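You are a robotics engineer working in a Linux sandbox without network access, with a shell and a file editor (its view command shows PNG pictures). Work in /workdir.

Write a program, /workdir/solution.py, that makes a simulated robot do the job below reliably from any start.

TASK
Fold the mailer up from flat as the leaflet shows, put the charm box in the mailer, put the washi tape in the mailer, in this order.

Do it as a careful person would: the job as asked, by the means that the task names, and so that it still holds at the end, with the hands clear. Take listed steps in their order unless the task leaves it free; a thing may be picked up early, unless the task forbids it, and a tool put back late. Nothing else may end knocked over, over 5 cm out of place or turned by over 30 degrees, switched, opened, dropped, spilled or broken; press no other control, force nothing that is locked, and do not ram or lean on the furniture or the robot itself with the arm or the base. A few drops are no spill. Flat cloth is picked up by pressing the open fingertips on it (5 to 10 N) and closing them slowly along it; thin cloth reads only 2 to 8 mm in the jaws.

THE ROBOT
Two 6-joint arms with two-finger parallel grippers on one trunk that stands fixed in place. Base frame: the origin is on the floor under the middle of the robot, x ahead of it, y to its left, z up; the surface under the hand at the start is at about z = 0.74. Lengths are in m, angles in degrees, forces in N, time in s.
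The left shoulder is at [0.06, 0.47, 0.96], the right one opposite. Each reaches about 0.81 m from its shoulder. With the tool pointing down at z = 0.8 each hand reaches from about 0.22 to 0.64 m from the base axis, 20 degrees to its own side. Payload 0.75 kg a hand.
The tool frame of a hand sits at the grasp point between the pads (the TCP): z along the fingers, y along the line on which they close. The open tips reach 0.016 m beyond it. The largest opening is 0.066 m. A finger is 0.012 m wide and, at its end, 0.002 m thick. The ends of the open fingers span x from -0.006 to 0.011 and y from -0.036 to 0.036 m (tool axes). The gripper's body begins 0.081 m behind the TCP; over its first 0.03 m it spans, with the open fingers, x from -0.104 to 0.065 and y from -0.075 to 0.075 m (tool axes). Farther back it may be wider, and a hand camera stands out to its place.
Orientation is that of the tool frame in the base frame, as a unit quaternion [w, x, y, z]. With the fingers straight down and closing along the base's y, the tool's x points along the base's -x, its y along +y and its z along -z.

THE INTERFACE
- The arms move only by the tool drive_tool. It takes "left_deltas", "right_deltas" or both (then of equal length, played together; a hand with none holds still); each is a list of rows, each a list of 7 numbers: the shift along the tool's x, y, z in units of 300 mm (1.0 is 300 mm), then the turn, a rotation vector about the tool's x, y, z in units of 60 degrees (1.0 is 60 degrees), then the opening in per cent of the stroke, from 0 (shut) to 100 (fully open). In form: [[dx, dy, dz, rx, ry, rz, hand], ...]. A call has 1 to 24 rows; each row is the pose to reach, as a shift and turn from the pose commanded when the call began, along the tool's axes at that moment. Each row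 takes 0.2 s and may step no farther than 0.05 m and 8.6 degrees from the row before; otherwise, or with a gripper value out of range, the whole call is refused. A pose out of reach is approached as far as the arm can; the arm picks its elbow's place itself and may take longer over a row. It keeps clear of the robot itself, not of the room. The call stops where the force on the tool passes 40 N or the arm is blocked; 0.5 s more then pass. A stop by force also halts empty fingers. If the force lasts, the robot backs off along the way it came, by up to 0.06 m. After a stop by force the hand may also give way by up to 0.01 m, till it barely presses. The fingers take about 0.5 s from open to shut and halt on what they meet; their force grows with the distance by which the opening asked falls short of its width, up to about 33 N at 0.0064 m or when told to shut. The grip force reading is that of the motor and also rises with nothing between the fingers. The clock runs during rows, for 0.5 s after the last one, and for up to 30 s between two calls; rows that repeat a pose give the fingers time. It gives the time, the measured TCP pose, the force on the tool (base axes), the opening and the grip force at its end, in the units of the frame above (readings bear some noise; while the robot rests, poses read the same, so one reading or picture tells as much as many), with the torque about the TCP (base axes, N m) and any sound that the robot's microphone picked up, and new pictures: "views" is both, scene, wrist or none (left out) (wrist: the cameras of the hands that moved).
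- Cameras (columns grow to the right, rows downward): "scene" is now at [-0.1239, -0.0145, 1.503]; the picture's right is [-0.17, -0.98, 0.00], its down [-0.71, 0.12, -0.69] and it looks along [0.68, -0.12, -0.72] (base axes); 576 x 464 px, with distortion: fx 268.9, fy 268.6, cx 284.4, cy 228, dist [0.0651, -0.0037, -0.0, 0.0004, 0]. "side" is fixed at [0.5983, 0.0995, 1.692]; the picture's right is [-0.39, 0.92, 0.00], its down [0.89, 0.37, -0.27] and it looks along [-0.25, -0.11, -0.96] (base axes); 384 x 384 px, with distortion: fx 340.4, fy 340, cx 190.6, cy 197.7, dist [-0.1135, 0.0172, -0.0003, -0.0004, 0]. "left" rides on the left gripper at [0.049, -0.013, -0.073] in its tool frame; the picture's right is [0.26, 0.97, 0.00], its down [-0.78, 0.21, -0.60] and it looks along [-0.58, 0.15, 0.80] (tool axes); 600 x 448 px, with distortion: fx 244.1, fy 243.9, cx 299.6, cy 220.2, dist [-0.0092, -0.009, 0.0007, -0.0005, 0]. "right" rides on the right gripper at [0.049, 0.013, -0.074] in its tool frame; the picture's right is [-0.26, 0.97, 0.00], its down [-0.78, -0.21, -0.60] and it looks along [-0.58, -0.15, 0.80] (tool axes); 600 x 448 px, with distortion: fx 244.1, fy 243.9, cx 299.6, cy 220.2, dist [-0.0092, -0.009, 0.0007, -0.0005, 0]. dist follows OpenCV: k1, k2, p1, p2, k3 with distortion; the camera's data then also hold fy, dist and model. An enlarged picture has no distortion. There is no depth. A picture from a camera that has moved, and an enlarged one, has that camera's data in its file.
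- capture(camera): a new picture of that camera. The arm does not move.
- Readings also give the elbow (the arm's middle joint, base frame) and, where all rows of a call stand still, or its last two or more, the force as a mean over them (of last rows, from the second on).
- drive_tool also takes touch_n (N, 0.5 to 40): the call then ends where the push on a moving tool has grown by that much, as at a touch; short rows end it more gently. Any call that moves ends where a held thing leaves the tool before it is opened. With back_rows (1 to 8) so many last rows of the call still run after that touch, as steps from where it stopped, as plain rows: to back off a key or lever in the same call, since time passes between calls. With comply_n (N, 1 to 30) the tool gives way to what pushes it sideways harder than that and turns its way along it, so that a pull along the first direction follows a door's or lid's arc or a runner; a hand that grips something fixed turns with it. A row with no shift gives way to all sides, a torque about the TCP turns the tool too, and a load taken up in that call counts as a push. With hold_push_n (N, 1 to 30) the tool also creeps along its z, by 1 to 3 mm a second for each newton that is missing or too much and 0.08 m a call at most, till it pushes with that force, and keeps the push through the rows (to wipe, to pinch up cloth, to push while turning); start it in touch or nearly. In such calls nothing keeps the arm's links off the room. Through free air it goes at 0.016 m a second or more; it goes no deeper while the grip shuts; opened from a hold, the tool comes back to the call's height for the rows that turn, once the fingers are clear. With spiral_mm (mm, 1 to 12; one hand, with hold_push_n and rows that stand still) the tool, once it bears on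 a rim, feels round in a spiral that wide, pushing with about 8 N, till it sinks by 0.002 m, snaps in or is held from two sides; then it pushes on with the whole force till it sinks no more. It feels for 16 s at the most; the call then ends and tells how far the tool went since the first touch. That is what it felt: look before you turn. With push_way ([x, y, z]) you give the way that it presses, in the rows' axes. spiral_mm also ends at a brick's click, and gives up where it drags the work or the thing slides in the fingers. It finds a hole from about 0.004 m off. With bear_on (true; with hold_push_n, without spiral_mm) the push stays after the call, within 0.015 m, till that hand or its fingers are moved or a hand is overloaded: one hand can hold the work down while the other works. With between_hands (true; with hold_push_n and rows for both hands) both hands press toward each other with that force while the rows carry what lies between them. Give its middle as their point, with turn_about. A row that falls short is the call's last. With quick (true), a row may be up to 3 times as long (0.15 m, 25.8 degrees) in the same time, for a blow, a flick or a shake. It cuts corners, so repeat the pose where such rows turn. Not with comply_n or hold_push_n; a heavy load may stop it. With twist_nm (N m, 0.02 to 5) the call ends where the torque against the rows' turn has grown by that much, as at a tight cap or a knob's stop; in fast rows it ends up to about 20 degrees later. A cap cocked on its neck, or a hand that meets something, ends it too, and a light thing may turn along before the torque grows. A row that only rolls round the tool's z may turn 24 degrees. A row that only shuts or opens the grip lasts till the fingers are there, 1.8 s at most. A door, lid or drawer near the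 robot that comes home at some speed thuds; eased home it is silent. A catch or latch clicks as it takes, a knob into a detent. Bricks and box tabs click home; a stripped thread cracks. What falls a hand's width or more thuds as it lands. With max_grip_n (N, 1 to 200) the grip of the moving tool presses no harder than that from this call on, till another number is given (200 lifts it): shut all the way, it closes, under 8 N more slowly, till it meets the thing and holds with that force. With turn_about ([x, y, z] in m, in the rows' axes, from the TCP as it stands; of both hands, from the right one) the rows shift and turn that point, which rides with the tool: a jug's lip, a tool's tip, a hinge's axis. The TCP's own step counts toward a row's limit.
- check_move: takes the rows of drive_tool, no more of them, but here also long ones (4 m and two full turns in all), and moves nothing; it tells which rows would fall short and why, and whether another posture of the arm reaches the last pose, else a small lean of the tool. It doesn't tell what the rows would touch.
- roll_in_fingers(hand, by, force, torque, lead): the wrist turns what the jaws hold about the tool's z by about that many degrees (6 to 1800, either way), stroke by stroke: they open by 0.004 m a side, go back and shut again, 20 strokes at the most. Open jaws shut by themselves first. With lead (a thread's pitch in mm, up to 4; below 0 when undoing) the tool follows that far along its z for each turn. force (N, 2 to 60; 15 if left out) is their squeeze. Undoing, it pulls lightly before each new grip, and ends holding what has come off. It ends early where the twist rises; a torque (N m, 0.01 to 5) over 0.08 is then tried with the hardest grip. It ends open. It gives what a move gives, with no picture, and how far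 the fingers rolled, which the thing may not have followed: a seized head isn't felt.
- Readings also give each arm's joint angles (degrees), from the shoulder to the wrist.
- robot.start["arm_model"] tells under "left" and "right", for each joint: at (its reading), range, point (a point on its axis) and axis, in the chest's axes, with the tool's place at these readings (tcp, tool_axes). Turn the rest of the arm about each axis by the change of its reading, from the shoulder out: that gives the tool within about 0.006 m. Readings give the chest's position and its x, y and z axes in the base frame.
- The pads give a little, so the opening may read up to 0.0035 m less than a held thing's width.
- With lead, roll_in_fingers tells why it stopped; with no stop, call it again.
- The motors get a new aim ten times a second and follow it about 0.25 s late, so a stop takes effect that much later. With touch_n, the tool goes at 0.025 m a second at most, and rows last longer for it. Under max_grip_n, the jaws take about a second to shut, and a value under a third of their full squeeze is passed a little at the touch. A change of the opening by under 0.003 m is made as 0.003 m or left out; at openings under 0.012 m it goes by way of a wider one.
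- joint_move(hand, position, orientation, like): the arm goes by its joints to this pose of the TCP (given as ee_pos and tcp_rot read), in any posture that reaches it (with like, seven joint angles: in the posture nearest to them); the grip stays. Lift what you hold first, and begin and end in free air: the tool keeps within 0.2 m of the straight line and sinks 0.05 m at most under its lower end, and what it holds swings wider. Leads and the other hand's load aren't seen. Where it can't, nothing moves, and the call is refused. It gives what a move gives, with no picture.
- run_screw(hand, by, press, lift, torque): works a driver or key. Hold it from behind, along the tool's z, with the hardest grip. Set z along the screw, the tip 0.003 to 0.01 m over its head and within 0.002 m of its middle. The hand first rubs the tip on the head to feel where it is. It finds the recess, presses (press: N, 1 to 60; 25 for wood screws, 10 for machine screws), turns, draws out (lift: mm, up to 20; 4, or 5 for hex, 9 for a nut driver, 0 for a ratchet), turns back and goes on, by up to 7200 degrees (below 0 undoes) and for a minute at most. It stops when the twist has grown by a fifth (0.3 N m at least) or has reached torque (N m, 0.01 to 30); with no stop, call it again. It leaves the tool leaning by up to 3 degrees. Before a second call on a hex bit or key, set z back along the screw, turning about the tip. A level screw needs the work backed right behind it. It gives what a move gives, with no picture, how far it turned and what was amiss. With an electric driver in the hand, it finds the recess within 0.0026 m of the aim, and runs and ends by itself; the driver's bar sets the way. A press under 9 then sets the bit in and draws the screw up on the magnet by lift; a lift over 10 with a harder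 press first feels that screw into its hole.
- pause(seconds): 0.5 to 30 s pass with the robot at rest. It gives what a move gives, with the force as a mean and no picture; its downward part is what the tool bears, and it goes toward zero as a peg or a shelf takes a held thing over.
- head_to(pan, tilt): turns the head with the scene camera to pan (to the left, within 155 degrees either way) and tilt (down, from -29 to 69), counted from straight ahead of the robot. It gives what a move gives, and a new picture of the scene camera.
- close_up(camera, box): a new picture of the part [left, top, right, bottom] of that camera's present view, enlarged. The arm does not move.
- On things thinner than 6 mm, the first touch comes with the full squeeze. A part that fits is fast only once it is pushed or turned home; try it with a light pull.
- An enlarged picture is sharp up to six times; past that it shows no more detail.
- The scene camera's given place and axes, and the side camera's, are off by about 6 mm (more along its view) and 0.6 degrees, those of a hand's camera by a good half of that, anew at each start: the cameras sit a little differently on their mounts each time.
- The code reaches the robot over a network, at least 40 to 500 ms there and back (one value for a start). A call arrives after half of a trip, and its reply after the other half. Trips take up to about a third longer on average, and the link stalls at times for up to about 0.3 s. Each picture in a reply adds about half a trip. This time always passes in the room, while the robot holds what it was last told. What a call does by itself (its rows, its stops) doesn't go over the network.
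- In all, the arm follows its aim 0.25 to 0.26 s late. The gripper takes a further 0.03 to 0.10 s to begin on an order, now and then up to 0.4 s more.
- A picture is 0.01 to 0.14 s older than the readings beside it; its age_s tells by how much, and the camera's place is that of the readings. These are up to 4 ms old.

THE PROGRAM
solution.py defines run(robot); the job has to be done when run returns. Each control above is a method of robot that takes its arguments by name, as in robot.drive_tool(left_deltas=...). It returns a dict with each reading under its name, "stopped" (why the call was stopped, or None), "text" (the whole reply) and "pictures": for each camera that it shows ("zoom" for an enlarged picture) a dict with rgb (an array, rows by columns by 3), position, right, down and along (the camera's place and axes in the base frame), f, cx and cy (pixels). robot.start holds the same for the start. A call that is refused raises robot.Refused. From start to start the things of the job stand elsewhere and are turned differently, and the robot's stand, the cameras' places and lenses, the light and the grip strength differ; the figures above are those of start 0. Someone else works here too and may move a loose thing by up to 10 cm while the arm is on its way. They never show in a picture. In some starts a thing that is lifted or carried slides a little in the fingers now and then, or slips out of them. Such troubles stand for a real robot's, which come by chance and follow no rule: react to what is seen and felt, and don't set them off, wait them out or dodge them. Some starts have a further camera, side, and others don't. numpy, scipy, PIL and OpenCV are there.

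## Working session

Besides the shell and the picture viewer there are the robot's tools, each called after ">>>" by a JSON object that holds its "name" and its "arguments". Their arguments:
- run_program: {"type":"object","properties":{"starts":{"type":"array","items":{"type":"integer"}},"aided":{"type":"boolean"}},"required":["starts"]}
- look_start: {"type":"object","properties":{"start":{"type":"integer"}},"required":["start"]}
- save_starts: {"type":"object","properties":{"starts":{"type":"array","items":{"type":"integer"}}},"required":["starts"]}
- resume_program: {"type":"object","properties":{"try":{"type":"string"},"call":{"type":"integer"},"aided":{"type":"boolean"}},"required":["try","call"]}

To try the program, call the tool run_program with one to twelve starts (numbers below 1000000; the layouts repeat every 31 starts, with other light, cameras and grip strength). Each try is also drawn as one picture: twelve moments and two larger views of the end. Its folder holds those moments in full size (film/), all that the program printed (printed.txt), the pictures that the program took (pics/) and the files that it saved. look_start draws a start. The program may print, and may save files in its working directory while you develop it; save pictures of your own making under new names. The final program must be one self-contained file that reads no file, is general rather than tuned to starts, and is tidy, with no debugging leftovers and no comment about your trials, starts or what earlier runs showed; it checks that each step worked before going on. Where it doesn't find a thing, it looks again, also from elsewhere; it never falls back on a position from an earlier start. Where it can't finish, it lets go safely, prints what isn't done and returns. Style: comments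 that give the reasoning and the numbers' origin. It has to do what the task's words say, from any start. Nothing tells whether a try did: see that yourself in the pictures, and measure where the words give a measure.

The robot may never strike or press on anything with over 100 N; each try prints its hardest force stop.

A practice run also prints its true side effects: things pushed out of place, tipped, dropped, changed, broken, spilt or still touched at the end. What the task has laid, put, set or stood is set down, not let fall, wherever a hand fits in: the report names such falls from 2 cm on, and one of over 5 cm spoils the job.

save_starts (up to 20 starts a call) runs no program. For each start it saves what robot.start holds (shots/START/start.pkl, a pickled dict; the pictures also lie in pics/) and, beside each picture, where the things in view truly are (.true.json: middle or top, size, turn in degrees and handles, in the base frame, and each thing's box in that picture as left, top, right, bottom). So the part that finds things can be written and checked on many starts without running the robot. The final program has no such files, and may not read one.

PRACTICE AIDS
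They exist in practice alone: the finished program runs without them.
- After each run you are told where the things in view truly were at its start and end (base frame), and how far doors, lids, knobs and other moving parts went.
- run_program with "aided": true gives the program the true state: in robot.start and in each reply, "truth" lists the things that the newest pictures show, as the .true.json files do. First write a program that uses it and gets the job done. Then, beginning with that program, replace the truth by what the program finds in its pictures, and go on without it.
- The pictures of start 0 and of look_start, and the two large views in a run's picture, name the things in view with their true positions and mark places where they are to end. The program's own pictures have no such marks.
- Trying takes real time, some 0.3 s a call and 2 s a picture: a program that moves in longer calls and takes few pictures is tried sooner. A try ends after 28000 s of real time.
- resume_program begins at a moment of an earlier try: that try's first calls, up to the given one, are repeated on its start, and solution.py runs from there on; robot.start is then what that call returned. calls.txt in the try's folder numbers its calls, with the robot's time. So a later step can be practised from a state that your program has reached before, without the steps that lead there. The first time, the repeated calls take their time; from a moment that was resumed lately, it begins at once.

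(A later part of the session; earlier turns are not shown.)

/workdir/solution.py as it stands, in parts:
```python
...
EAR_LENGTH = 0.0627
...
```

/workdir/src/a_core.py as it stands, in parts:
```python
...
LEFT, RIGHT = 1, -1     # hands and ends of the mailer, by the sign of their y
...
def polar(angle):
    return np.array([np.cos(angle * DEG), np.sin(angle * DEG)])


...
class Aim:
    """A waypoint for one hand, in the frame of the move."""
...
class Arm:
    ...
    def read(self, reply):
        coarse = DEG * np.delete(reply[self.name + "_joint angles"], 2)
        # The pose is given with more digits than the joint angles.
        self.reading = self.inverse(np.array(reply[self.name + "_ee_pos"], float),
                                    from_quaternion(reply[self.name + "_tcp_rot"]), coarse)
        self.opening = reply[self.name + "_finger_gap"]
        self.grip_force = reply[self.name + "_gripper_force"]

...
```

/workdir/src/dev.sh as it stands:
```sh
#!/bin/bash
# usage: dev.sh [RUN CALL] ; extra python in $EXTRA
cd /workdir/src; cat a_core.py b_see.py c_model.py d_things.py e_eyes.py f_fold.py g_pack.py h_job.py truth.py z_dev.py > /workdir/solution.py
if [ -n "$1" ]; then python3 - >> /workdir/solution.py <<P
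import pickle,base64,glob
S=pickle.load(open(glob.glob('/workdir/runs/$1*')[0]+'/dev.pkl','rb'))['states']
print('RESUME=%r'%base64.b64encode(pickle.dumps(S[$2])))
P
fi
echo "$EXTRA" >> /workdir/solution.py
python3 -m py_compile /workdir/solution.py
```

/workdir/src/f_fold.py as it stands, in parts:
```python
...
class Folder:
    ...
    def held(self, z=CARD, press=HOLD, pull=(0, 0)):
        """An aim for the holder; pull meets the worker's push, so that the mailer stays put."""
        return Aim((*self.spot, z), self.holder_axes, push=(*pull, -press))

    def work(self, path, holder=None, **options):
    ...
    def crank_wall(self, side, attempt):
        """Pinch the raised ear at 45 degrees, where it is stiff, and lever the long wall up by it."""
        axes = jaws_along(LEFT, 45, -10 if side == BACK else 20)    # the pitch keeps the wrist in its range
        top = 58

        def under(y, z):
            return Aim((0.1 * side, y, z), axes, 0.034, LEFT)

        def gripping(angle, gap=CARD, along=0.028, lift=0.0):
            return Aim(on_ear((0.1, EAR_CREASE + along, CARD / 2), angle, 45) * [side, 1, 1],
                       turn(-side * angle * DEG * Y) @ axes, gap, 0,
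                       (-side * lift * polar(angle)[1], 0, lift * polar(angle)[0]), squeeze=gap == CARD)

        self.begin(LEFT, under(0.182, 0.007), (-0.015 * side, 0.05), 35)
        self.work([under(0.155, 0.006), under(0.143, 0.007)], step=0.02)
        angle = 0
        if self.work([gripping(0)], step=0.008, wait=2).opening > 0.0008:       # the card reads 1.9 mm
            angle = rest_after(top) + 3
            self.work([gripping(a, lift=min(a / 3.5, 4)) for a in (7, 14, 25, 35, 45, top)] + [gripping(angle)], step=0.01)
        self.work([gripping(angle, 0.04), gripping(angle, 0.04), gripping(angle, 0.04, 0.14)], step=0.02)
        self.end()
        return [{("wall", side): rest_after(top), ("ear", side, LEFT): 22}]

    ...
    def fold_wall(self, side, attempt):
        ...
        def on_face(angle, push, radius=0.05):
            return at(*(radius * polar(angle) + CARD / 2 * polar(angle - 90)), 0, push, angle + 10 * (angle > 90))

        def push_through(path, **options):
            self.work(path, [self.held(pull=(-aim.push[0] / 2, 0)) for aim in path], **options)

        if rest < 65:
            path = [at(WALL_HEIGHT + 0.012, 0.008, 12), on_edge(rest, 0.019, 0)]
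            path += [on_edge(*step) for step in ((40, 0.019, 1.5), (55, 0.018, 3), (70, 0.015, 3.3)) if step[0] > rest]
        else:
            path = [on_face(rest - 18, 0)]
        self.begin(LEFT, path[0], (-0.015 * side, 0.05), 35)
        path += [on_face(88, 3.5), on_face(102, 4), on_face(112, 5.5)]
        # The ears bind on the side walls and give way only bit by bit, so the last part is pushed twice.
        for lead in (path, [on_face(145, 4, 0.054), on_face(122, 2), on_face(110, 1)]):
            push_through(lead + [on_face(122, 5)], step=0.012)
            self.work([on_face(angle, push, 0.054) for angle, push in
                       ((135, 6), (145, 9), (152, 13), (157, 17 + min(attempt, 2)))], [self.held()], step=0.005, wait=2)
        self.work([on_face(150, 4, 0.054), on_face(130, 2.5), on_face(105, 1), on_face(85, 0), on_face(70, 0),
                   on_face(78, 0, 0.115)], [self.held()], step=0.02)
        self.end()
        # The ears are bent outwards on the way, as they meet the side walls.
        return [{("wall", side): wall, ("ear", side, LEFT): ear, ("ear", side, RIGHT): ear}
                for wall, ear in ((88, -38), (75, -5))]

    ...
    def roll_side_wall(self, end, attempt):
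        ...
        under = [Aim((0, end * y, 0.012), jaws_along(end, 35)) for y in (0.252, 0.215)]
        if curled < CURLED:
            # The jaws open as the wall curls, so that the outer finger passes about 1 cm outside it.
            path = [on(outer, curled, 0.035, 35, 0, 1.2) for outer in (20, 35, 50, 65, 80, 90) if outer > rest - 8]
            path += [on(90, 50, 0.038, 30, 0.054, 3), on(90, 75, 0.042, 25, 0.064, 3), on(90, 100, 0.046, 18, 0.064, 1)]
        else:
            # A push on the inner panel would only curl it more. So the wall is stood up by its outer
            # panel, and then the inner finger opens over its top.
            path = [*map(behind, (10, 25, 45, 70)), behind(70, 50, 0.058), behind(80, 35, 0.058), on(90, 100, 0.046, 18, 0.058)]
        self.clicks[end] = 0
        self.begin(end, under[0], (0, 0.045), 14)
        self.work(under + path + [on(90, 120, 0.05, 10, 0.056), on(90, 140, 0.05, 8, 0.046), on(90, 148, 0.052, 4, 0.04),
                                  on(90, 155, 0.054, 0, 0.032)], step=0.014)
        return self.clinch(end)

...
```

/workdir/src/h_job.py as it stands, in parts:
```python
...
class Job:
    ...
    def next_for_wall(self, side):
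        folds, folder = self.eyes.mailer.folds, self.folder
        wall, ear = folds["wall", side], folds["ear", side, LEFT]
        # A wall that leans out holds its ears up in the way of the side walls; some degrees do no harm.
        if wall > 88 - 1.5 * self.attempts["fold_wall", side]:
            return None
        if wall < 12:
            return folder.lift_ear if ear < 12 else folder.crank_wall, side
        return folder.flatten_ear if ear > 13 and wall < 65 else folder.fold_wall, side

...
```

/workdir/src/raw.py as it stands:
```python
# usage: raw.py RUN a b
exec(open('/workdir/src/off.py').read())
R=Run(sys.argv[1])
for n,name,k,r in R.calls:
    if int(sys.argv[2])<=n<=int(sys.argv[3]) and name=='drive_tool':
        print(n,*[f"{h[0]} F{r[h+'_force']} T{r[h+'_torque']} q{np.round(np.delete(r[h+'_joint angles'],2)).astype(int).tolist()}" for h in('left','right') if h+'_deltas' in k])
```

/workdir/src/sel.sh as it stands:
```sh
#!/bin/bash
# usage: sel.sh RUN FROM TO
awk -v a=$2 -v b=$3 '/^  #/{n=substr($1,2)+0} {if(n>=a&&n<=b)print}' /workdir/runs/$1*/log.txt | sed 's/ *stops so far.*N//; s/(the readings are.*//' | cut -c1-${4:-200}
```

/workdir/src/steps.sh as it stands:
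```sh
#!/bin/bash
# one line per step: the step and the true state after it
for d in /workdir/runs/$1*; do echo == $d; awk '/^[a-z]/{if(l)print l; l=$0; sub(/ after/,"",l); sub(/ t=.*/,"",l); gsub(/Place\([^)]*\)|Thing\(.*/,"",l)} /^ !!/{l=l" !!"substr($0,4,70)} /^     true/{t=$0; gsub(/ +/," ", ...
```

>>> {"name": "run_program", "arguments": {"starts": [2,3,4,6,7,8], "aided": true}}

```text
start 2: the program ran to its end; ended at 850 s after 337 calls; force stops 1, the hardest at 40 N; side effects: none; picture: runs/067_start2/film.png
truly, at the start (base frame, m): mailer middle [0.482, -0.019, 0.741], turned -91.0 degrees; charm box middle [0.616, 0.357, 0.753], turned 58.0 degrees; mailer inside top [0.486, -0.019, 0.743], turned -91.0 degrees; washi tape middle [0.471, -0.331, 0.75], turned 118.0 degrees; mailer right front ear middle [0.382, -0.151, 0.741], turned to 0.0 degrees (shut 90.0, open 0.0); mailer right outer wall middle [0.479, -0.159, 0.741], turned to 0.0 degrees (shut 90.0, open 0.0); mailer right wall top middle [0.478, -0.193, 0.741], turned to 0.0 degrees (shut 90.0, open 0.0); mailer front wall middle [0.384, -0.016, 0.741], turned to 0.0 degrees (shut 90.0, open 0.0); mailer right inner wall middle [0.477, -0.228, 0.741], turned to 0.0 degrees (shut 90.0, open 0.0); mailer right back ear middle [0.576, -0.156, 0.741], turned to 0.0 degrees (shut 90.0, open 0.0); sequin pot middle [0.58, -0.33, 0.759], turned -90.0 degrees; mailer left front ear middle [0.389, 0.119, 0.741], turned to 0.0 degrees (shut 90.0, open 0.0); mailer back wall middle [0.581, -0.021, 0.741], turned to 0.0 degrees (shut 90.0, open 0.0)
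truly, at the end (base frame, m): mailer middle [0.46, 0.014, 0.741], turned -98.0 degrees; charm box middle [0.461, 0.042, 0.756], turned 83.0 degrees; mailer inside top [0.464, 0.013, 0.743], turned -98.0 degrees; washi tape middle [0.454, -0.026, 0.753], turned 165.0 degrees; mailer right wall top middle [0.446, -0.091, 0.805], turned to 80.2 degrees (shut 90.0, open 0.0); mailer left wall top middle [0.474, 0.118, 0.805], turned to 80.1 degrees (shut 90.0, open 0.0); mailer left front ear middle [0.437, 0.123, 0.772], turned to 89.6 degrees (shut 90.0, open 0.0); mailer right outer wall middle [0.446, -0.094, 0.773], turned to 89.6 degrees (shut 90.0, open 0.0); mailer right front ear middle [0.41, -0.086, 0.772], turned to 89.6 degrees (shut 90.0, open 0.0); mailer right inner wall middle [0.447, -0.087, 0.775], turned to 99.1 degrees (shut 90.0, open 0.0); mailer left outer wall middle [0.474, 0.121, 0.773], turned to 89.6 degrees (shut 90.0, open 0.0); mailer left inner wall middle [0.474, 0.114, 0.775], turned to 99.2 degrees (shut 90.0, open 0.0); mailer right back ear middle [0.483, -0.095, 0.772], turned to 89.6 degrees (shut 90.0, open 0.0); mailer left back ear middle [0.511, 0.113, 0.772], turned to 89.6 degrees (shut 90.0, open 0.0); sequin pot middle [0.58, -0.33, 0.759], turned -90.0 degrees; mailer front wall middle [0.394, 0.023, 0.773], turned to 89.1 degrees (shut 90.0, open 0.0)
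truly, parts that move: mailer right front ear turns from 90 (shut) to 0 (open) degrees: 0 at the start, -78.8 to 172 on the way, 89.6 at the end; mailer right outer wall turns from 90 (shut) to 0 (open) degrees: 0 at the start, -0.1 to 90.4 on the way, 89.6 at the end; mailer right wall top turns from 90 (shut) to 0 (open) degrees: 0 at the start, 0 to 99.2 on the way, 80.2 at the end; mailer front wall turns from 90 (shut) to 0 (open) degrees: 0 at the start, -0.1 to 161.4 on the way, 89.1 at the end; mailer right inner wall turns from 90 (shut) to 0 (open) degrees: 0 at the start, -0.1 to 108.1 on the way, 99.1 at the end; mailer right back ear turns from 90 (shut) to 0 (open) degrees: 0 at the start, -78 to 172 on the way, 89.6 at the end; mailer left front ear turns from 90 (shut) to 0 (open) degrees: 0 at the start, -78.8 to 172 on the way, 89.6 at the end; mailer back wall turns from 90 (shut) to 0 (open) degrees: 0 at the start, -0.1 to 161.3 on the way, 89.1 at the end
fold_wall: stopped in row 8 (right hand): the force on the tool passed its limit at 40 N (the readings are from after the stop); the commanded pose is now the measured one
carry: the charm box is not between the fingers
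The mailer is folded, and the charm box and the washi tape are in it.

start 3: the program ran to its end; ended at 627 s after 296 calls; force stops 0; side effects: none; picture: runs/067_start3/film.png
truly, at the start (base frame, m): mailer middle [0.448, -0.043, 0.741], turned -94.0 degrees; charm box middle [0.389, 0.324, 0.753], turned 138.0 degrees; mailer inside top [0.452, -0.044, 0.743], turned -94.0 degrees; washi tape middle [0.384, -0.335, 0.75], turned -81.0 degrees; mailer right front ear middle [0.342, -0.171, 0.741], turned to 0.0 degrees (shut 90.0, open 0.0); mailer right wall top middle [0.436, -0.218, 0.741], turned to 0.0 degrees (shut 90.0, open 0.0); mailer right outer wall middle [0.438, -0.183, 0.741], turned to 0.0 degrees (shut 90.0, open 0.0); mailer right inner wall middle [0.433, -0.252, 0.741], turned to 0.0 degrees (shut 90.0, open 0.0); mailer left front ear middle [0.362, 0.098, 0.741], turned to 0.0 degrees (shut 90.0, open 0.0); mailer front wall middle [0.351, -0.036, 0.741], turned to 0.0 degrees (shut 90.0, open 0.0); mailer right back ear middle [0.535, -0.185, 0.741], turned to 0.0 degrees (shut 90.0, open 0.0); sequin pot middle [0.53, -0.33, 0.759], turned -90.0 degrees; mailer left outer wall middle [0.459, 0.096, 0.741], turned to 0.0 degrees (shut 90.0, open 0.0); mailer left wall top middle [0.461, 0.131, 0.741], turned to 0.0 degrees (shut 90.0, open 0.0); mailer left inner wall middle [0.464, 0.165, 0.741], turned to 0.0 degrees (shut 90.0, open 0.0); mailer back wall middle [0.546, -0.051, 0.741], turned to 0.0 degrees (shut 90.0, open 0.0)
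truly, at the end (base frame, m): mailer middle [0.447, 0.005, 0.741], turned -95.0 degrees; charm box middle [0.449, 0.032, 0.756], turned 174.0 degrees; mailer inside top [0.451, 0.005, 0.743], turned -95.0 degrees; washi tape middle [0.439, -0.037, 0.753], turned -28.0 degrees; mailer left wall top middle [0.456, 0.11, 0.805], turned to 80.3 degrees (shut 90.0, open 0.0); mailer right wall top middle [0.437, -0.1, 0.805], turned to 80.2 degrees (shut 90.0, open 0.0); mailer left front ear middle [0.42, 0.113, 0.772], turned to 89.6 degrees (shut 90.0, open 0.0); mailer left outer wall middle [0.457, 0.113, 0.773], turned to 89.6 degrees (shut 90.0, open 0.0); mailer left inner wall middle [0.456, 0.106, 0.775], turned to 98.9 degrees (shut 90.0, open 0.0); mailer right outer wall middle [0.437, -0.103, 0.773], turned to 89.6 degrees (shut 90.0, open 0.0); mailer right front ear middle [0.4, -0.096, 0.772], turned to 89.6 degrees (shut 90.0, open 0.0); mailer right inner wall middle [0.437, -0.096, 0.775], turned to 99.1 degrees (shut 90.0, open 0.0); mailer right back ear middle [0.474, -0.103, 0.772], turned to 89.6 degrees (shut 90.0, open 0.0); mailer left back ear middle [0.493, 0.106, 0.772], turned to 89.6 degrees (shut 90.0, open 0.0); sequin pot middle [0.53, -0.33, 0.759], turned -90.0 degrees; mailer front wall middle [0.38, 0.011, 0.773], turned to 89.1 degrees (shut 90.0, open 0.0)
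truly, parts that move: mailer right front ear turns from 90 (shut) to 0 (open) degrees: 0 at the start, -77.1 to 172 on the way, 89.6 at the end; mailer right wall top turns from 90 (shut) to 0 (open) degrees: 0 at the start, 0 to 97.8 on the way, 80.2 at the end; mailer right outer wall turns from 90 (shut) to 0 (open) degrees: 0 at the start, -0.1 to 90 on the way, 89.6 at the end; mailer right inner wall turns from 90 (shut) to 0 (open) degrees: 0 at the start, 0 to 110.7 on the way, 99.1 at the end; mailer left front ear turns from 90 (shut) to 0 (open) degrees: 0 at the start, -77.1 to 172 on the way, 89.6 at the end; mailer front wall turns from 90 (shut) to 0 (open) degrees: 0 at the start, 0 to 161 on the way, 89.1 at the end; mailer right back ear turns from 90 (shut) to 0 (open) degrees: 0 at the start, -76.8 to 172 on the way, 89.6 at the end; mailer left outer wall turns from 90 (shut) to 0 (open) degrees: 0 at the start, -3.1 to 90.4 on the way, 89.6 at the end
The mailer is folded, and the charm box and the washi tape are in it.

start 4: the program ran to its end; ended at 641 s after 304 calls; force stops 0; side effects: none; picture: runs/067_start4/film.png
truly, at the start (base frame, m): mailer middle [0.459, -0.025, 0.741], turned -95.0 degrees; charm box middle [0.36, 0.286, 0.753], turned 15.0 degrees; mailer inside top [0.463, -0.025, 0.743], turned -95.0 degrees; washi tape middle [0.398, -0.37, 0.75], turned -54.0 degrees; mailer right front ear middle [0.351, -0.151, 0.741], turned to 0.0 degrees (shut 90.0, open 0.0); mailer right outer wall middle [0.447, -0.164, 0.741], turned to 0.0 degrees (shut 90.0, open 0.0); mailer right wall top middle [0.444, -0.199, 0.741], turned to 0.0 degrees (shut 90.0, open 0.0); mailer right inner wall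 middle [0.441, -0.233, 0.741], turned to 0.0 degrees (shut 90.0, open 0.0); mailer front wall middle [0.361, -0.016, 0.741], turned to 0.0 degrees (shut 90.0, open 0.0); mailer left front ear middle [0.374, 0.118, 0.741], turned to 0.0 degrees (shut 90.0, open 0.0); mailer right back ear middle [0.544, -0.167, 0.741], turned to 0.0 degrees (shut 90.0, open 0.0); mailer left outer wall middle [0.47, 0.115, 0.741], turned to 0.0 degrees (shut 90.0, open 0.0); mailer left wall top middle [0.473, 0.149, 0.741], turned to 0.0 degrees (shut 90.0, open 0.0); mailer back wall middle [0.556, -0.033, 0.741], turned to 0.0 degrees (shut 90.0, open 0.0); mailer left inner wall middle [0.476, 0.184, 0.741], turned to 0.0 degrees (shut 90.0, open 0.0); sequin pot middle [0.53, -0.38, 0.759], turned -90.0 degrees
truly, at the end (base frame, m): mailer middle [0.459, 0.009, 0.741], turned -96.0 degrees; charm box middle [0.464, 0.037, 0.756], turned 84.0 degrees; mailer inside top [0.463, 0.009, 0.743], turned -96.0 degrees; washi tape middle [0.454, -0.028, 0.753], turned -6.0 degrees; mailer left wall top middle [0.469, 0.114, 0.805], turned to 80.3 degrees (shut 90.0, open 0.0); mailer right wall top middle [0.449, -0.095, 0.805], turned to 80.3 degrees (shut 90.0, open 0.0); mailer left front ear middle [0.432, 0.118, 0.772], turned to 89.6 degrees (shut 90.0, open 0.0); mailer left outer wall middle [0.47, 0.117, 0.773], turned to 89.6 degrees (shut 90.0, open 0.0); mailer right outer wall middle [0.449, -0.099, 0.773], turned to 89.6 degrees (shut 90.0, open 0.0); mailer left inner wall middle [0.469, 0.11, 0.775], turned to 99.0 degrees (shut 90.0, open 0.0); mailer right inner wall middle [0.449, -0.092, 0.775], turned to 99.0 degrees (shut 90.0, open 0.0); mailer right back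 ear middle [0.486, -0.099, 0.772], turned to 89.6 degrees (shut 90.0, open 0.0); mailer left back ear middle [0.506, 0.11, 0.772], turned to 89.6 degrees (shut 90.0, open 0.0); sequin pot middle [0.53, -0.38, 0.759], turned -90.0 degrees; mailer front wall middle [0.392, 0.016, 0.773], turned to 89.1 degrees (shut 90.0, open 0.0); mailer back wall middle [0.526, 0.003, 0.773], turned to 89.1 degrees (shut 90.0, open 0.0)
truly, parts that move: mailer right front ear turns from 90 (shut) to 0 (open) degrees: 0 at the start, -78.8 to 172 on the way, 89.6 at the end; mailer right outer wall turns from 90 (shut) to 0 (open) degrees: 0 at the start, -0.1 to 90.4 on the way, 89.6 at the end; mailer right wall top turns from 90 (shut) to 0 (open) degrees: 0 at the start, 0 to 99.6 on the way, 80.3 at the end; mailer right inner wall turns from 90 (shut) to 0 (open) degrees: 0 at the start, 0 to 108.3 on the way, 99 at the end; mailer front wall turns from 90 (shut) to 0 (open) degrees: 0 at the start, 0 to 161.6 on the way, 89.1 at the end; mailer left front ear turns from 90 (shut) to 0 (open) degrees: 0 at the start, -78.8 to 172 on the way, 89.6 at the end; mailer right back ear turns from 90 (shut) to 0 (open) degrees: 0 at the start, -77.4 to 172 on the way, 89.6 at the end; mailer left outer wall turns from 90 (shut) to 0 (open) degrees: 0 at the start, -1.9 to 90.2 on the way, 89.6 at the end
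The mailer is folded, and the charm box and the washi tape are in it.

start 6: the program ran to its end; ended at 677 s after 307 calls; force stops 0; side effects: none; picture: runs/067_start6/film.png
truly, at the start (base frame, m): mailer middle [0.413, 0.034, 0.741], turned -118.0 degrees; charm box middle [0.317, 0.338, 0.753], turned 29.0 degrees; mailer inside top [0.416, 0.032, 0.743], turned -118.0 degrees; washi tape middle [0.318, -0.324, 0.75], turned 140.0 degrees; mailer left front ear middle [0.391, 0.199, 0.741], turned to 0.0 degrees (shut 90.0, open 0.0); mailer left outer wall middle [0.479, 0.157, 0.741], turned to 0.0 degrees (shut 90.0, open 0.0); mailer front wall middle [0.326, 0.08, 0.741], turned to 0.0 degrees (shut 90.0, open 0.0); mailer left wall top middle [0.495, 0.188, 0.741], turned to 0.0 degrees (shut 90.0, open 0.0); mailer left inner wall middle [0.512, 0.218, 0.741], turned to 0.0 degrees (shut 90.0, open 0.0); mailer left back ear middle [0.562, 0.107, 0.741], turned to 0.0 degrees (shut 90.0, open 0.0); mailer back wall middle [0.499, -0.012, 0.741], turned to 0.0 degrees (shut 90.0, open 0.0); mailer right inner wall middle [0.314, -0.15, 0.741], turned to 0.0 degrees (shut 90.0, open 0.0); mailer right wall top middle [0.33, -0.12, 0.741], turned to 0.0 degrees (shut 90.0, open 0.0); mailer right outer wall middle [0.346, -0.089, 0.741], turned to 0.0 degrees (shut 90.0, open 0.0); mailer right front ear middle [0.264, -0.039, 0.741], turned to 0.0 degrees (shut 90.0, open 0.0); mailer right back ear middle [0.434, -0.131, 0.741], turned to 0.0 degrees (shut 90.0, open 0.0)
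truly, at the end (base frame, m): mailer middle [0.465, 0.002, 0.741], turned -97.0 degrees; charm box middle [0.471, 0.033, 0.756], turned 83.0 degrees; mailer inside top [0.469, 0.002, 0.743], turned -97.0 degrees; washi tape middle [0.459, -0.036, 0.753], turned -177.0 degrees; mailer right wall top middle [0.452, -0.102, 0.805], turned to 80.4 degrees (shut 90.0, open 0.0); mailer left wall top middle [0.478, 0.107, 0.805], turned to 80.0 degrees (shut 90.0, open 0.0); mailer left front ear middle [0.441, 0.111, 0.772], turned to 89.6 degrees (shut 90.0, open 0.0); sequin pot middle [0.53, -0.28, 0.759], turned -90.0 degrees; mailer right outer wall middle [0.452, -0.105, 0.773], turned to 89.6 degrees (shut 90.0, open 0.0); mailer right front ear middle [0.415, -0.097, 0.772], turned to 89.6 degrees (shut 90.0, open 0.0); mailer right inner wall middle [0.453, -0.098, 0.775], turned to 98.8 degrees (shut 90.0, open 0.0); mailer left outer wall middle [0.478, 0.11, 0.773], turned to 89.6 degrees (shut 90.0, open 0.0); mailer left inner wall middle [0.477, 0.103, 0.775], turned to 99.3 degrees (shut 90.0, open 0.0); mailer right back ear middle [0.489, -0.106, 0.772], turned to 89.6 degrees (shut 90.0, open 0.0); mailer left back ear middle [0.514, 0.102, 0.772], turned to 89.6 degrees (shut 90.0, open 0.0); mailer front wall middle [0.398, 0.011, 0.773], turned to 89.2 degrees (shut 90.0, open 0.0)
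truly, parts that move: mailer left front ear turns from 90 (shut) to 0 (open) degrees: 0 at the start, -78.7 to 172 on the way, 89.6 at the end; mailer left outer wall turns from 90 (shut) to 0 (open) degrees: 0 at the start, -3.4 to 90 on the way, 89.6 at the end; mailer front wall turns from 90 (shut) to 0 (open) degrees: 0 at the start, 0 to 161.5 on the way, 89.2 at the end; mailer left wall top turns from 90 (shut) to 0 (open) degrees: 0 at the start, 0 to 98.5 on the way, 80 at the end; mailer left inner wall turns from 90 (shut) to 0 (open) degrees: 0 at the start, 0 to 109.9 on the way, 99.3 at the end; mailer left back ear turns from 90 (shut) to 0 (open) degrees: 0 at the start, -77 to 172 on the way, 89.6 at the end; mailer back wall turns from 90 (shut) to 0 (open) degrees: 0 at the start, 0 to 161 on the way, 89.2 at the end; mailer right inner wall turns from 90 (shut) to 0 (open) degrees: 0 at the start, 0 to 109.7 on the way, 98.8 at the end
The mailer is folded, and the charm box and the washi tape are in it.

start 7: the program ran to its end; ended at 823 s after 378 calls; force stops 5, the hardest at 40 N; side effects: none; picture: runs/067_start7/film.png
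truly, at the start (base frame, m): mailer middle [0.391, 0.027, 0.741], turned -96.0 degrees; charm box middle [0.479, 0.331, 0.753], turned -153.0 degrees; mailer inside top [0.394, 0.026, 0.743], turned -96.0 degrees; washi tape middle [0.432, -0.339, 0.75], turned -108.0 degrees; mailer left outer wall middle [0.405, 0.166, 0.741], turned to 0.0 degrees (shut 90.0, open 0.0); mailer left wall top middle [0.409, 0.2, 0.741], turned to 0.0 degrees (shut 90.0, open 0.0); mailer left inner wall middle [0.413, 0.235, 0.741], turned to 0.0 degrees (shut 90.0, open 0.0); mailer left front ear middle [0.309, 0.171, 0.741], turned to 0.0 degrees (shut 90.0, open 0.0); mailer left back ear middle [0.501, 0.15, 0.741], turned to 0.0 degrees (shut 90.0, open 0.0); mailer right wall top middle [0.372, -0.147, 0.741], turned to 0.0 degrees (shut 90.0, open 0.0); mailer right outer wall middle [0.376, -0.113, 0.741], turned to 0.0 degrees (shut 90.0, open 0.0); mailer front wall middle [0.293, 0.037, 0.741], turned to 0.0 degrees (shut 90.0, open 0.0); mailer right inner wall middle [0.368, -0.181, 0.741], turned to 0.0 degrees (shut 90.0, open 0.0); mailer right front ear middle [0.28, -0.097, 0.741], turned to 0.0 degrees (shut 90.0, open 0.0); mailer back wall middle [0.488, 0.016, 0.741], turned to 0.0 degrees (shut 90.0, open 0.0); mailer right back ear middle [0.472, -0.118, 0.741], turned to 0.0 degrees (shut 90.0, open 0.0)
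truly, at the end (base frame, m): mailer middle [0.469, 0.007, 0.741], turned -98.0 degrees; charm box middle [0.475, 0.037, 0.756], turned -98.0 degrees; mailer inside top [0.473, 0.007, 0.743], turned -98.0 degrees; washi tape middle [0.462, -0.032, 0.753], turned -99.0 degrees; mailer left wall top middle [0.483, 0.111, 0.805], turned to 80.4 degrees (shut 90.0, open 0.0); mailer right wall top middle [0.454, -0.097, 0.805], turned to 80.8 degrees (shut 90.0, open 0.0); mailer left front ear middle [0.446, 0.116, 0.772], turned to 89.6 degrees (shut 90.0, open 0.0); sequin pot middle [0.53, -0.28, 0.759], turned -90.0 degrees; mailer left outer wall middle [0.484, 0.115, 0.773], turned to 89.6 degrees (shut 90.0, open 0.0); mailer right outer wall middle [0.454, -0.1, 0.773], turned to 89.6 degrees (shut 90.0, open 0.0); mailer left inner wall middle [0.483, 0.108, 0.775], turned to 98.9 degrees (shut 90.0, open 0.0); mailer right front ear middle [0.418, -0.092, 0.772], turned to 89.6 degrees (shut 90.0, open 0.0); mailer right inner wall middle [0.455, -0.093, 0.775], turned to 98.5 degrees (shut 90.0, open 0.0); mailer right back ear middle [0.491, -0.102, 0.772], turned to 89.6 degrees (shut 90.0, open 0.0); mailer left back ear middle [0.52, 0.106, 0.772], turned to 89.6 degrees (shut 90.0, open 0.0); mailer front wall middle [0.402, 0.016, 0.773], turned to 89.1 degrees (shut 90.0, open 0.0)
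truly, parts that move: mailer left outer wall turns from 90 (shut) to 0 (open) degrees: 0 at the start, -3.2 to 90.3 on the way, 89.6 at the end; mailer left wall top turns from 90 (shut) to 0 (open) degrees: 0 at the start, 0 to 99.3 on the way, 80.4 at the end; mailer left inner wall turns from 90 (shut) to 0 (open) degrees: 0 at the start, 0 to 109.5 on the way, 98.9 at the end; mailer left front ear turns from 90 (shut) to 0 (open) degrees: 0 at the start, -78.8 to 172 on the way, 89.6 at the end; mailer left back ear turns from 90 (shut) to 0 (open) degrees: 0 at the start, -76.7 to 172 on the way, 89.6 at the end; mailer right wall top turns from 90 (shut) to 0 (open) degrees: 0 at the start, 0 to 99.3 on the way, 80.8 at the end; mailer right outer wall turns from 90 (shut) to 0 (open) degrees: 0 at the start, -0.1 to 90.3 on the way, 89.6 at the end; mailer front wall turns from 90 (shut) to 0 (open) degrees: 0 at the start, 0 to 161.5 on the way, 89.1 at the end
crank_wall: stopped in row 3 (left hand): the force on the tool passed its limit at 40 N (the readings are from after the stop); the commanded pose is now the measured one
crank_wall: stopped in row 3 (left hand): the force on the tool passed its limit at 40 N (the readings are from after the stop); the commanded pose is now the measured one
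crank_wall: stopped in row 3 (left hand): the force on the tool passed its limit at 40 N (the readings are from after the stop); the commanded pose is now the measured one
crank_wall: stopped in row 3 (left hand): the force on the tool passed its limit at 40 N (the readings are from after the stop); the commanded pose is now the measured one
crank_wall: stopped in row 3 (left hand): the force on the tool passed its limit at 40 N (the readings are from after the stop); the commanded pose is now the measured one
The mailer is folded, and the charm box and the washi tape are in it.

start 8: the program ran to its end; ended at 704 s after 297 calls; force stops 0; side effects: none; picture: runs/067_start8/film.png
truly, at the start (base frame, m): mailer middle [0.42, 0.023, 0.741], turned -121.0 degrees; charm box middle [0.496, 0.397, 0.753], turned 73.0 degrees; mailer inside top [0.424, 0.021, 0.743], turned -121.0 degrees; washi tape middle [0.586, -0.406, 0.75], turned -17.0 degrees; mailer right wall top middle [0.331, -0.127, 0.741], turned to 0.0 degrees (shut 90.0, open 0.0); mailer right inner wall middle [0.314, -0.157, 0.741], turned to 0.0 degrees (shut 90.0, open 0.0); mailer right outer wall middle [0.349, -0.098, 0.741], turned to 0.0 degrees (shut 90.0, open 0.0); mailer right front ear middle [0.268, -0.044, 0.741], turned to 0.0 degrees (shut 90.0, open 0.0); mailer right back ear middle [0.435, -0.142, 0.741], turned to 0.0 degrees (shut 90.0, open 0.0); mailer left front ear middle [0.406, 0.188, 0.741], turned to 0.0 degrees (shut 90.0, open 0.0); mailer front wall middle [0.336, 0.073, 0.741], turned to 0.0 degrees (shut 90.0, open 0.0); mailer back wall middle [0.505, -0.027, 0.741], turned to 0.0 degrees (shut 90.0, open 0.0); mailer left outer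 wall middle [0.492, 0.143, 0.741], turned to 0.0 degrees (shut 90.0, open 0.0); mailer left wall top middle [0.51, 0.173, 0.741], turned to 0.0 degrees (shut 90.0, open 0.0); mailer left inner wall middle [0.527, 0.203, 0.741], turned to 0.0 degrees (shut 90.0, open 0.0); sequin pot middle [0.53, -0.33, 0.759], turned -90.0 degrees
truly, at the end (base frame, m): mailer middle [0.463, 0.002, 0.741], turned -99.0 degrees; charm box middle [0.466, 0.029, 0.756], turned 81.0 degrees; mailer inside top [0.467, 0.002, 0.743], turned -99.0 degrees; washi tape middle [0.455, -0.039, 0.753], turned -28.0 degrees; mailer right wall top middle [0.446, -0.101, 0.805], turned to 80.3 degrees (shut 90.0, open 0.0); mailer left wall top middle [0.48, 0.106, 0.805], turned to 80.7 degrees (shut 90.0, open 0.0); mailer left front ear middle [0.444, 0.112, 0.772], turned to 89.6 degrees (shut 90.0, open 0.0); mailer right outer wall middle [0.446, -0.105, 0.773], turned to 89.6 degrees (shut 90.0, open 0.0); mailer left outer wall middle [0.481, 0.109, 0.773], turned to 89.6 degrees (shut 90.0, open 0.0); mailer right inner wall middle [0.447, -0.098, 0.775], turned to 98.9 degrees (shut 90.0, open 0.0); mailer right front ear middle [0.41, -0.095, 0.772], turned to 89.6 degrees (shut 90.0, open 0.0); mailer left inner wall middle [0.48, 0.102, 0.775], turned to 98.5 degrees (shut 90.0, open 0.0); sequin pot middle [0.53, -0.33, 0.759], turned -90.0 degrees; mailer right back ear middle [0.483, -0.107, 0.772], turned to 89.6 degrees (shut 90.0, open 0.0); mailer left back ear middle [0.517, 0.1, 0.772], turned to 89.6 degrees (shut 90.0, open 0.0); mailer front wall middle [0.397, 0.013, 0.773], turned to 89.2 degrees (shut 90.0, open 0.0)
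truly, parts that move: mailer right wall top turns from 90 (shut) to 0 (open) degrees: 0 at the start, 0 to 98.8 on the way, 80.3 at the end; mailer right inner wall turns from 90 (shut) to 0 (open) degrees: 0 at the start, -0.1 to 108.5 on the way, 98.9 at the end; mailer right outer wall turns from 90 (shut) to 0 (open) degrees: 0 at the start, -0.1 to 90.4 on the way, 89.6 at the end; mailer right front ear turns from 90 (shut) to 0 (open) degrees: 0 at the start, -77 to 172 on the way, 89.6 at the end; mailer right back ear turns from 90 (shut) to 0 (open) degrees: 0 at the start, -75.8 to 172 on the way, 89.6 at the end; mailer left front ear turns from 90 (shut) to 0 (open) degrees: 0 at the start, -78.2 to 172 on the way, 89.6 at the end; mailer front wall turns from 90 (shut) to 0 (open) degrees: 0 at the start, 0 to 161.3 on the way, 89.2 at the end; mailer back wall turns from 90 (shut) to 0 (open) degrees: 0 at the start, 0 to 160.6 on the way, 89.2 at the end
The mailer is folded, and the charm box and the washi tape are in it.
```

```bash
cd /workdir/src; awk '/^crank_wall/{p=1} /^ LOOK/{if(p)print; p=0} p' /workdir/runs/067_start7/log.txt | sed 's/ *stops so far.*N//; s/(the readings are.*//; s/rim [0-9/-]* //' | cut -c1-200 | head -34; ./steps.sh 067 | awk '/^==/{print;next}{k=$1" "$2" "$3; sub(/#.*/,"",k); if($0~/, [1-9]\]/ && $1!="drag" && $1!="tuck_ear" || $0~/!!/ || $1=="lock_side_wall" || $0~/tuck_ear \[-?1, -?1, [1-9]/)print}' | cut -c1-130
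```

```text
crank_wall [1, 0] after #65 t=111.8
  #66 t=119 17r L(99 170 122) e(-1 0 -0) g32.9/0.0 F6 R(-14 -50 110) e(1 0 0) g0.0/23.7 F6  -0 0 | 20 0 0 0 | 0 0 0 1 @406,23,5 
 conf #67 (401.0 21.4 4.4) wrong 0.004 cpu 0.0 err(-4.6 -1.4 -0.2)
  #68 t=122 11r L(101 171 19) e(1 1 0) g32.9/0.0 F6 R(-15 -49 4) e(-0 1 1) g0.0/23.8 F22  0 0 | 20 0 0 0 | 0 0 0 1 @407,24,4 
  #69 t=123 3r L(101 131 19) e(1 -0 0) g32.9/0.2 F7  0 0 | 23 0 0 0 | 0 0 0 1 @407,24,4 
  #70 t=125 5r L(101 127 23) e(1 2 2) g1.8/33.1 F12  -0 0 | 44 0 0 0 | 0 0 0 1 @407,24,4 
  #71 t=129 18r L(89 126 38) e(3 2 2) g1.9/32.6 F9  27 0 | 44 0 0 0 | 0 0 0 1 @407,24,4 
  #72 t=132 11r L(45 204 103) e(-1 -0 -0) g40.0/0.1 F5  24 0 | 21 0 0 0 | 0 0 0 1 @407,24,4 
  #73 t=134 8r R(-16 -49 120) e(-1 1 0) g0.0/23.6 F2  24 0 | 21 0 0 0 | 0 0 0 1 @407,25,4 
  #74 t=138 18r L(2 201 141) e(2 1 1) g65.0/0.0 F4 R(-1 -201 139) e(-1 -1 -1) g65.6/0.1 F6  24 nan | 21 0 0 0 | 0 0 0 1 @407,25,4 
 LOOK #75 (403.0 23.4 4.1) wrong 0.004 cpu 2.1 err(-4.4 -1.6 -0.4)
crank_wall [-1, 0] after #130 t=251.9
  #131 t=259 17r L(-101 171 123) e(-1 1 1) g34.0/0.1 F6 R(16 -51 110) e(1 -1 -0) g0.0/25.3 F7  89 0 | -39 -39 20 1 | 0 0 1 1 @461,5,-5 
 conf #132 (456.0 3.0 -5.2) wrong 0.004 cpu 0.0 err(-5.0 -1.8 -0.4)
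  #133 t=262 11r L(-102 169 18) e(-2 -1 -1) g34.0/0.0 F4 R(16 -49 4) e(1 1 1) g0.0/25.6 F21  89 0 | -39 -39 20 1 | 0 0 1 1 @461,5,-5 
  #134 t=263 3r L(-96 148 17) e(4 17 -2) g33.5/0.0 F5  89 0 | -39 -39 20 1 | 0 0 1 1 @461,5,-5 stopped in row 3 (left hand): the force on the tool passed its limit at 40 
 !! crank_wall: Blocked stopped in row 3 (left hand): the force on the tool passed its limit at 40 N 
withdraw [] after #134 t=263.0
  #135 t=266 10r L(-107 181 130) e(3 6 0) g45.5/0.0 F3  89 0 | -39 -39 20 1 | -0 0 1 1 @461,5,-5 
  #136 t=268 10r R(12 -72 127) e(-0 -0 -3) g0.0/25.9 F3  89 0 | -39 -39 20 1 | 0 0 1 1 @461,5,-5 
  #137 t=273 19r L(-1 204 139) e(-1 4 -1) g64.5/0.0 F6 R(-1 -200 140) e(-1 0 -0) g65.8/0.0 F6  89 nan | -39 -39 20 1 | 0 0 1 1 @461,5,-5 
 LOOK #138 (456.4 3.4 -5.0) wrong 0.004 cpu 4.5 err(-4.5 -1.5 -0.2)
crank_wall [-1, 1] after #146 t=287.8
  #147 t=293 18r L(-99 170 123) e(1 -0 1) g35.5/0.1 F6 R(14 -50 110) e(-1 0 0) g0.0/24.3 F7  89 0 | -39 -39 20 1 | 0 0 1 1 @461,5,-5 
 conf #148 (456.4 3.8 -5.0) wrong 0.004 cpu 0.0 err(-4.6 -1.2 -0.1)
  #149 t=296 11r L(-100 170 18) e(0 -0 -1) g35.4/0.1 F6 R(15 -49 3) e(-0 1 0) g0.0/23.8 F19  89 0 | -39 -39 20 1 | 0 0 1 1 @461,5,-5 
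  #150 t=297 3r L(-92 162 17) e(8 31 -2) g35.2/0.1 F4  89 0 | -39 -39 20 1 | 0 0 1 1 @461,5,-5 stopped in row 3 (left hand): the force on the tool passed its limit at 40 
 !! crank_wall: Blocked stopped in row 3 (left hand): the force on the tool passed its limit at 40 N 
withdraw [] after #150 t=297.4
  #151 t=300 10r L(-106 193 131) e(0 5 1) g47.2/0.1 F3  89 0 | -39 -39 20 1 | -0 0 1 1 @462,5,-5 
  #152 t=303 10r R(12 -73 127) e(1 -2 -3) g0.0/24.8 F4  89 0 | -39 -39 20 1 | 0 0 1 1 @461,5,-5 
  #153 t=308 19r L(-0 203 137) e(-0 3 -3) g65.2/0.0 F6 R(-2 -199 139) e(-2 1 -1) g65.7/0.1 F7  89 nan | -39 -39 20 1 | 0 0 1 1 @461,5,-5 
 LOOK #154 (456.8 3.8 -5.0) wrong 0.004 cpu 4.5 err(-4.6 -1.4 -0.1)
crank_wall [-1, 2] after #162 t=322.4
== /workdir/runs/067_start2
fold_wall [-1, 0] #130 !! fold_wall: Blocked stopped in row 8 (right hand): the force on the to
fold_wall [-1, 1] #165 -> nan 92 | -39 -40 -42 -42 | 0 0 0 0
lift_side_wall [-1, 1] #262 -> nan 89 | 90 92 90 92 | 90 20 179 9
carry [ !! carry: Moved the charm box is not between the fingers
== /workdir/runs/067_start3
== /workdir/runs/067_start4
== /workdir/runs/067_start6
== /workdir/runs/067_start7
crank_wall [-1, 0] #130 !! crank_wall: Blocked stopped in row 3 (left hand): the force on the to
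crank_wall [-1, 1] #146 !! crank_wall: Blocked stopped in row 3 (left hand): the force on the to
crank_wall [-1, 2] #162 !! crank_wall: Blocked stopped in row 3 (left hand): the force on the to
crank_wall [-1, 3] #178 !! crank_wall: Blocked stopped in row 3 (left hand): the force on the to
crank_wall [-1, 4] #194 !! crank_wall: Blocked stopped in row 3 (left hand): the force on the to
crank_wall [-1, 5] #210 -> 89 nan | -39 -39 22 1 | 0 0 1 1
== /workdir/runs/067_start8
```

```bash
cd /workdir/src; ./sel.sh 067_start2 132 140 210 | sed 's/rim [0-9/-]* //' | grep -v '^ conf\|^     '; python3 raw.py 067_start2 133 138; grep -n "find.*charm\|^carry\|!!" /workdir/runs/067_start2/log.txt | cut -c1-150 | tail -14
```

```text
  #133 t=335 11r L(-121 39 12) e(-2 -1 -2) g44.8/0.2 F4 R(15 -51 2) e(0 -1 -1) g0.0/21.7 F21  90 17 | -40 -40 9 1 | 0 0 1 0 @457,9,-6 
  #134 t=338 15r L(-19 35 46) e(-0 -5 1) g45.2/1.7 F11 R(15 -51 2) e(-0 -1 -1) g0.0/22.0 F17  90 121 | -40 -40 2 0 | -0 1 1 0 @457,8,-6 
  #135 t=341 11r L(-5 35 35) e(-10 -5 11) g44.8/0.8 F4 R(15 -50 3) e(0 0 0) g0.0/0.1 F7  90 141 | -40 -40 -15 -13 | 0 1 1 0 @459,8,-7 stopped in row 8 (right hand): the force on the tool passed its limi
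 !! fold_wall: Blocked stopped in row 8 (right hand): the force on the tool passed its limit at 40 N 
withdraw [] after #135 t=340.8
  #136 t=344 8r L(-5 49 126) e(0 -2 -4) g57.0/0.1 F4  89 74 | -39 -40 -2 -1 | -0 0 1 0 @477,8,-16 
  #137 t=346 10r R(14 -73 125) e(-0 -1 -5) g0.0/0.1 F4  89 74 | -39 -40 -2 -1 | 0 0 1 0 @477,7,-16 
  #138 t=351 17r L(-2 202 140) e(-2 2 -0) g66.1/0.1 F9 R(-1 -202 139) e(-1 -2 -1) g65.7/0.0 F6  nan 74 | -39 -40 -2 -1 | 0 0 1 0 @477,7,-16 
 LOOK #139 (480.4 0.4 -17.2) wrong 0.002 cpu 4.9 err(3.4 -6.5 -1.2)
make_room [] after #139 t=350.8
  #140 t=361 17r L(-151 217 271) e(-0 3 1) g66.1/0.0 F3 R(-2 -263 271) e(0 -1 1) g65.7/0.1 F3  nan 74 | -39 -40 -2 -1 | 0 0 1 0 @477,7,-16 
 find #141 charm box (626.7 347.4 -33.5) edge=False true (616 357 753) yaw 58.0 tilt 0
 find #142 charm box (625.2 346.3 -32.9) edge=False true (616 357 753) yaw 58.0 tilt 0
133 l F[-1.5, 2.7, 3.2] T[0.04, 0.03, 0.05] q[49, 33, 108, 38, 19, -80] r F[-3.8, -3.6, 20.1] T[0.23, 0.27, -0.01] q[40, 47, 86, 47, 25, 6]
134 l F[-10.0, 2.5, 3.2] T[-0.05, 0.09, 0.11] q[39, 45, 74, 30, 51, -72] r F[1.5, -1.5, 17.1] T[0.22, 0.14, -0.03] q[40, 47, 86, 46, 25, 6]
135 l F[0.7, 0.1, 3.9] T[0.08, 0.08, -0.04] q[38, 49, 69, 29, 54, -74] r F[-1.0, 1.0, 7.0] T[0.07, 0.05, 0.06] q[40, 47, 85, 46, 26, 6]
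136 l F[-0.3, 0.0, -3.9] T[-0.07, -0.05, -0.04] q[37, 39, 68, 26, 64, -69]
137 r F[-0.5, 0.1, -4.1] T[0.06, -0.08, -0.01] q[38, 30, 89, 32, 36, 21]
138 l F[7.4, -4.1, -1.3] T[0.03, 0.06, 0.01] q[24, 21, 96, 25, 51, -85] r F[4.9, 3.0, -1.4] T[-0.04, 0.05, 0.02] q[33, 14, 107, 14, 38, -64]
370: find #289 charm box (627.6 345.1 -32.9) edge=False true (616 357 753) yaw 58.0 tilt 0
372:carry [Thing(kind=Kind(name='charm box', width=0.05, thickness=0.026, is_round=False, coloured=0.012, tint=(0.14, 0.04)), place=Place(x=np.float64
375: find #293 charm box (625.5 347.2 -32.9) edge=False true (616 357 753) yaw 58.0 tilt 0
377: find #294 charm box (688.8 324.7 -31.0) edge=False true (675 338 753) yaw 60.0 tilt 0
378: !! carry: Moved the charm box is not between the fingers
383: find #298 charm box None true (675 338 753) yaw 60.0 tilt 0
384: find #299 charm box (685.3 326.6 -32.9) edge=False true (675 338 753) yaw 60.0 tilt 0
385: find #300 charm box (683.7 326.3 -31.0) edge=False true (675 338 753) yaw 60.0 tilt 0
387:carry [Thing(kind=Kind(name='charm box', width=0.05, thickness=0.026, is_round=False, coloured=0.012, tint=(0.14, 0.04)), place=Place(x=np.float64
390: find #304 charm box (685.1 326.3 -31.0) edge=False true (675 338 753) yaw 60.0 tilt 0
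392: find #305 charm box (686.9 325.5 -31.9) edge=False true (675 338 753) yaw 60.0 tilt 0
402: find #315 charm box (465.2 37.9 -7.4) edge=False true (461 42 756) yaw 83.0 tilt 0
403: find #316 charm box (466.2 35.4 -6.4) edge=False true (461 42 756) yaw 83.0 tilt 0
410:carry [Thing(kind=Kind(name='washi tape', width=0.044, thickness=0.02, is_round=True, coloured=0.02, tint=(-0.7, -0.03)), place=Place(x=np.float64
```

```bash
cd /workdir/src; python3 - <<'P'
s=open('f_fold.py').read()
old=s[s.index("        # The ears bind on the side walls and give"):s.index("        self.work([on_face(150, 4")]
new='''        # The ears bind on the side walls and give way in jerks, so the last part is pushed twice. There the
        # worker itself presses the mailer down, and the holder eases off so as not to be stopped by the jerks.
        for lead in (path, [on_face(145, 4, 0.054), on_face(122, 2), on_face(110, 1)]):
            push_through(lead + [on_face(122, 5)], step=0.012)
            self.work([on_face(angle, push, 0.054) for angle, push in ((135, 6), (145, 9), (152, 13), (157, 17))],
                      [self.held(press=7)], step=0.005, wait=2)
'''
s=s.replace(old,new.replace("(157, 17))]","(157, 17 + min(attempt, 2)))]"))
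s=s.replace('''        def under(y, z):
            return Aim((0.1 * side, y, z), axes, 0.034, LEFT)
''','''        def under(y):   # half way between the table, on which the tip would jam, and the ear's edge
            return Aim((0.1 * side, y, EAR_LENGTH / 2 * polar(max(ear, 16))[1]), axes, 0.034, LEFT)
''')
s=s.replace('''        top = 58
''','''        ear, top = self.eyes.mailer.folds["ear", side, LEFT], 58
''')
s=s.replace("under(0.182, 0.007)","under(0.182)").replace("self.work([under(0.155, 0.006), under(0.143, 0.007)], step=0.02)","self.work([under(0.146)], step=0.012)")
s=s.replace("map(behind, (10, 25, 45, 70))","map(behind, (14, 28, 48, 70))")
open('f_fold.py','w').write(s)
s=open('h_job.py').read()
s=s.replace("folder.lift_ear if ear < 12 else","folder.lift_ear if ear < 14 else")
open('h_job.py','w').write(s)
P
grep -h -A3 "^ LOOK" /workdir/runs/067*/log.txt | awk '/^     est/{e=$0} /^crank_wall|^fold_wall|^flatten/{print $1,$2,$3, substr(e,10,36)}' | sort | awk '{printf "%s\n",$0}' | grep crank | awk '{print $2,$7,$9}' | tr '\n' ';'; ./dev.sh
```

```text
[-1, -40 21;[-1, -39 18;[-1, -40 20;[-1, -40 20;[-1, -40 21;[-1, -41 21;[-1, -41 20;[-1, -40 20;[-1, -41 20;[-1, -40 21;[-1, -40 20;[1, 18 1;[1, 19 1;[1, 19 1;[1, 20 1;[1, 19 1;[1, 19 1;
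```

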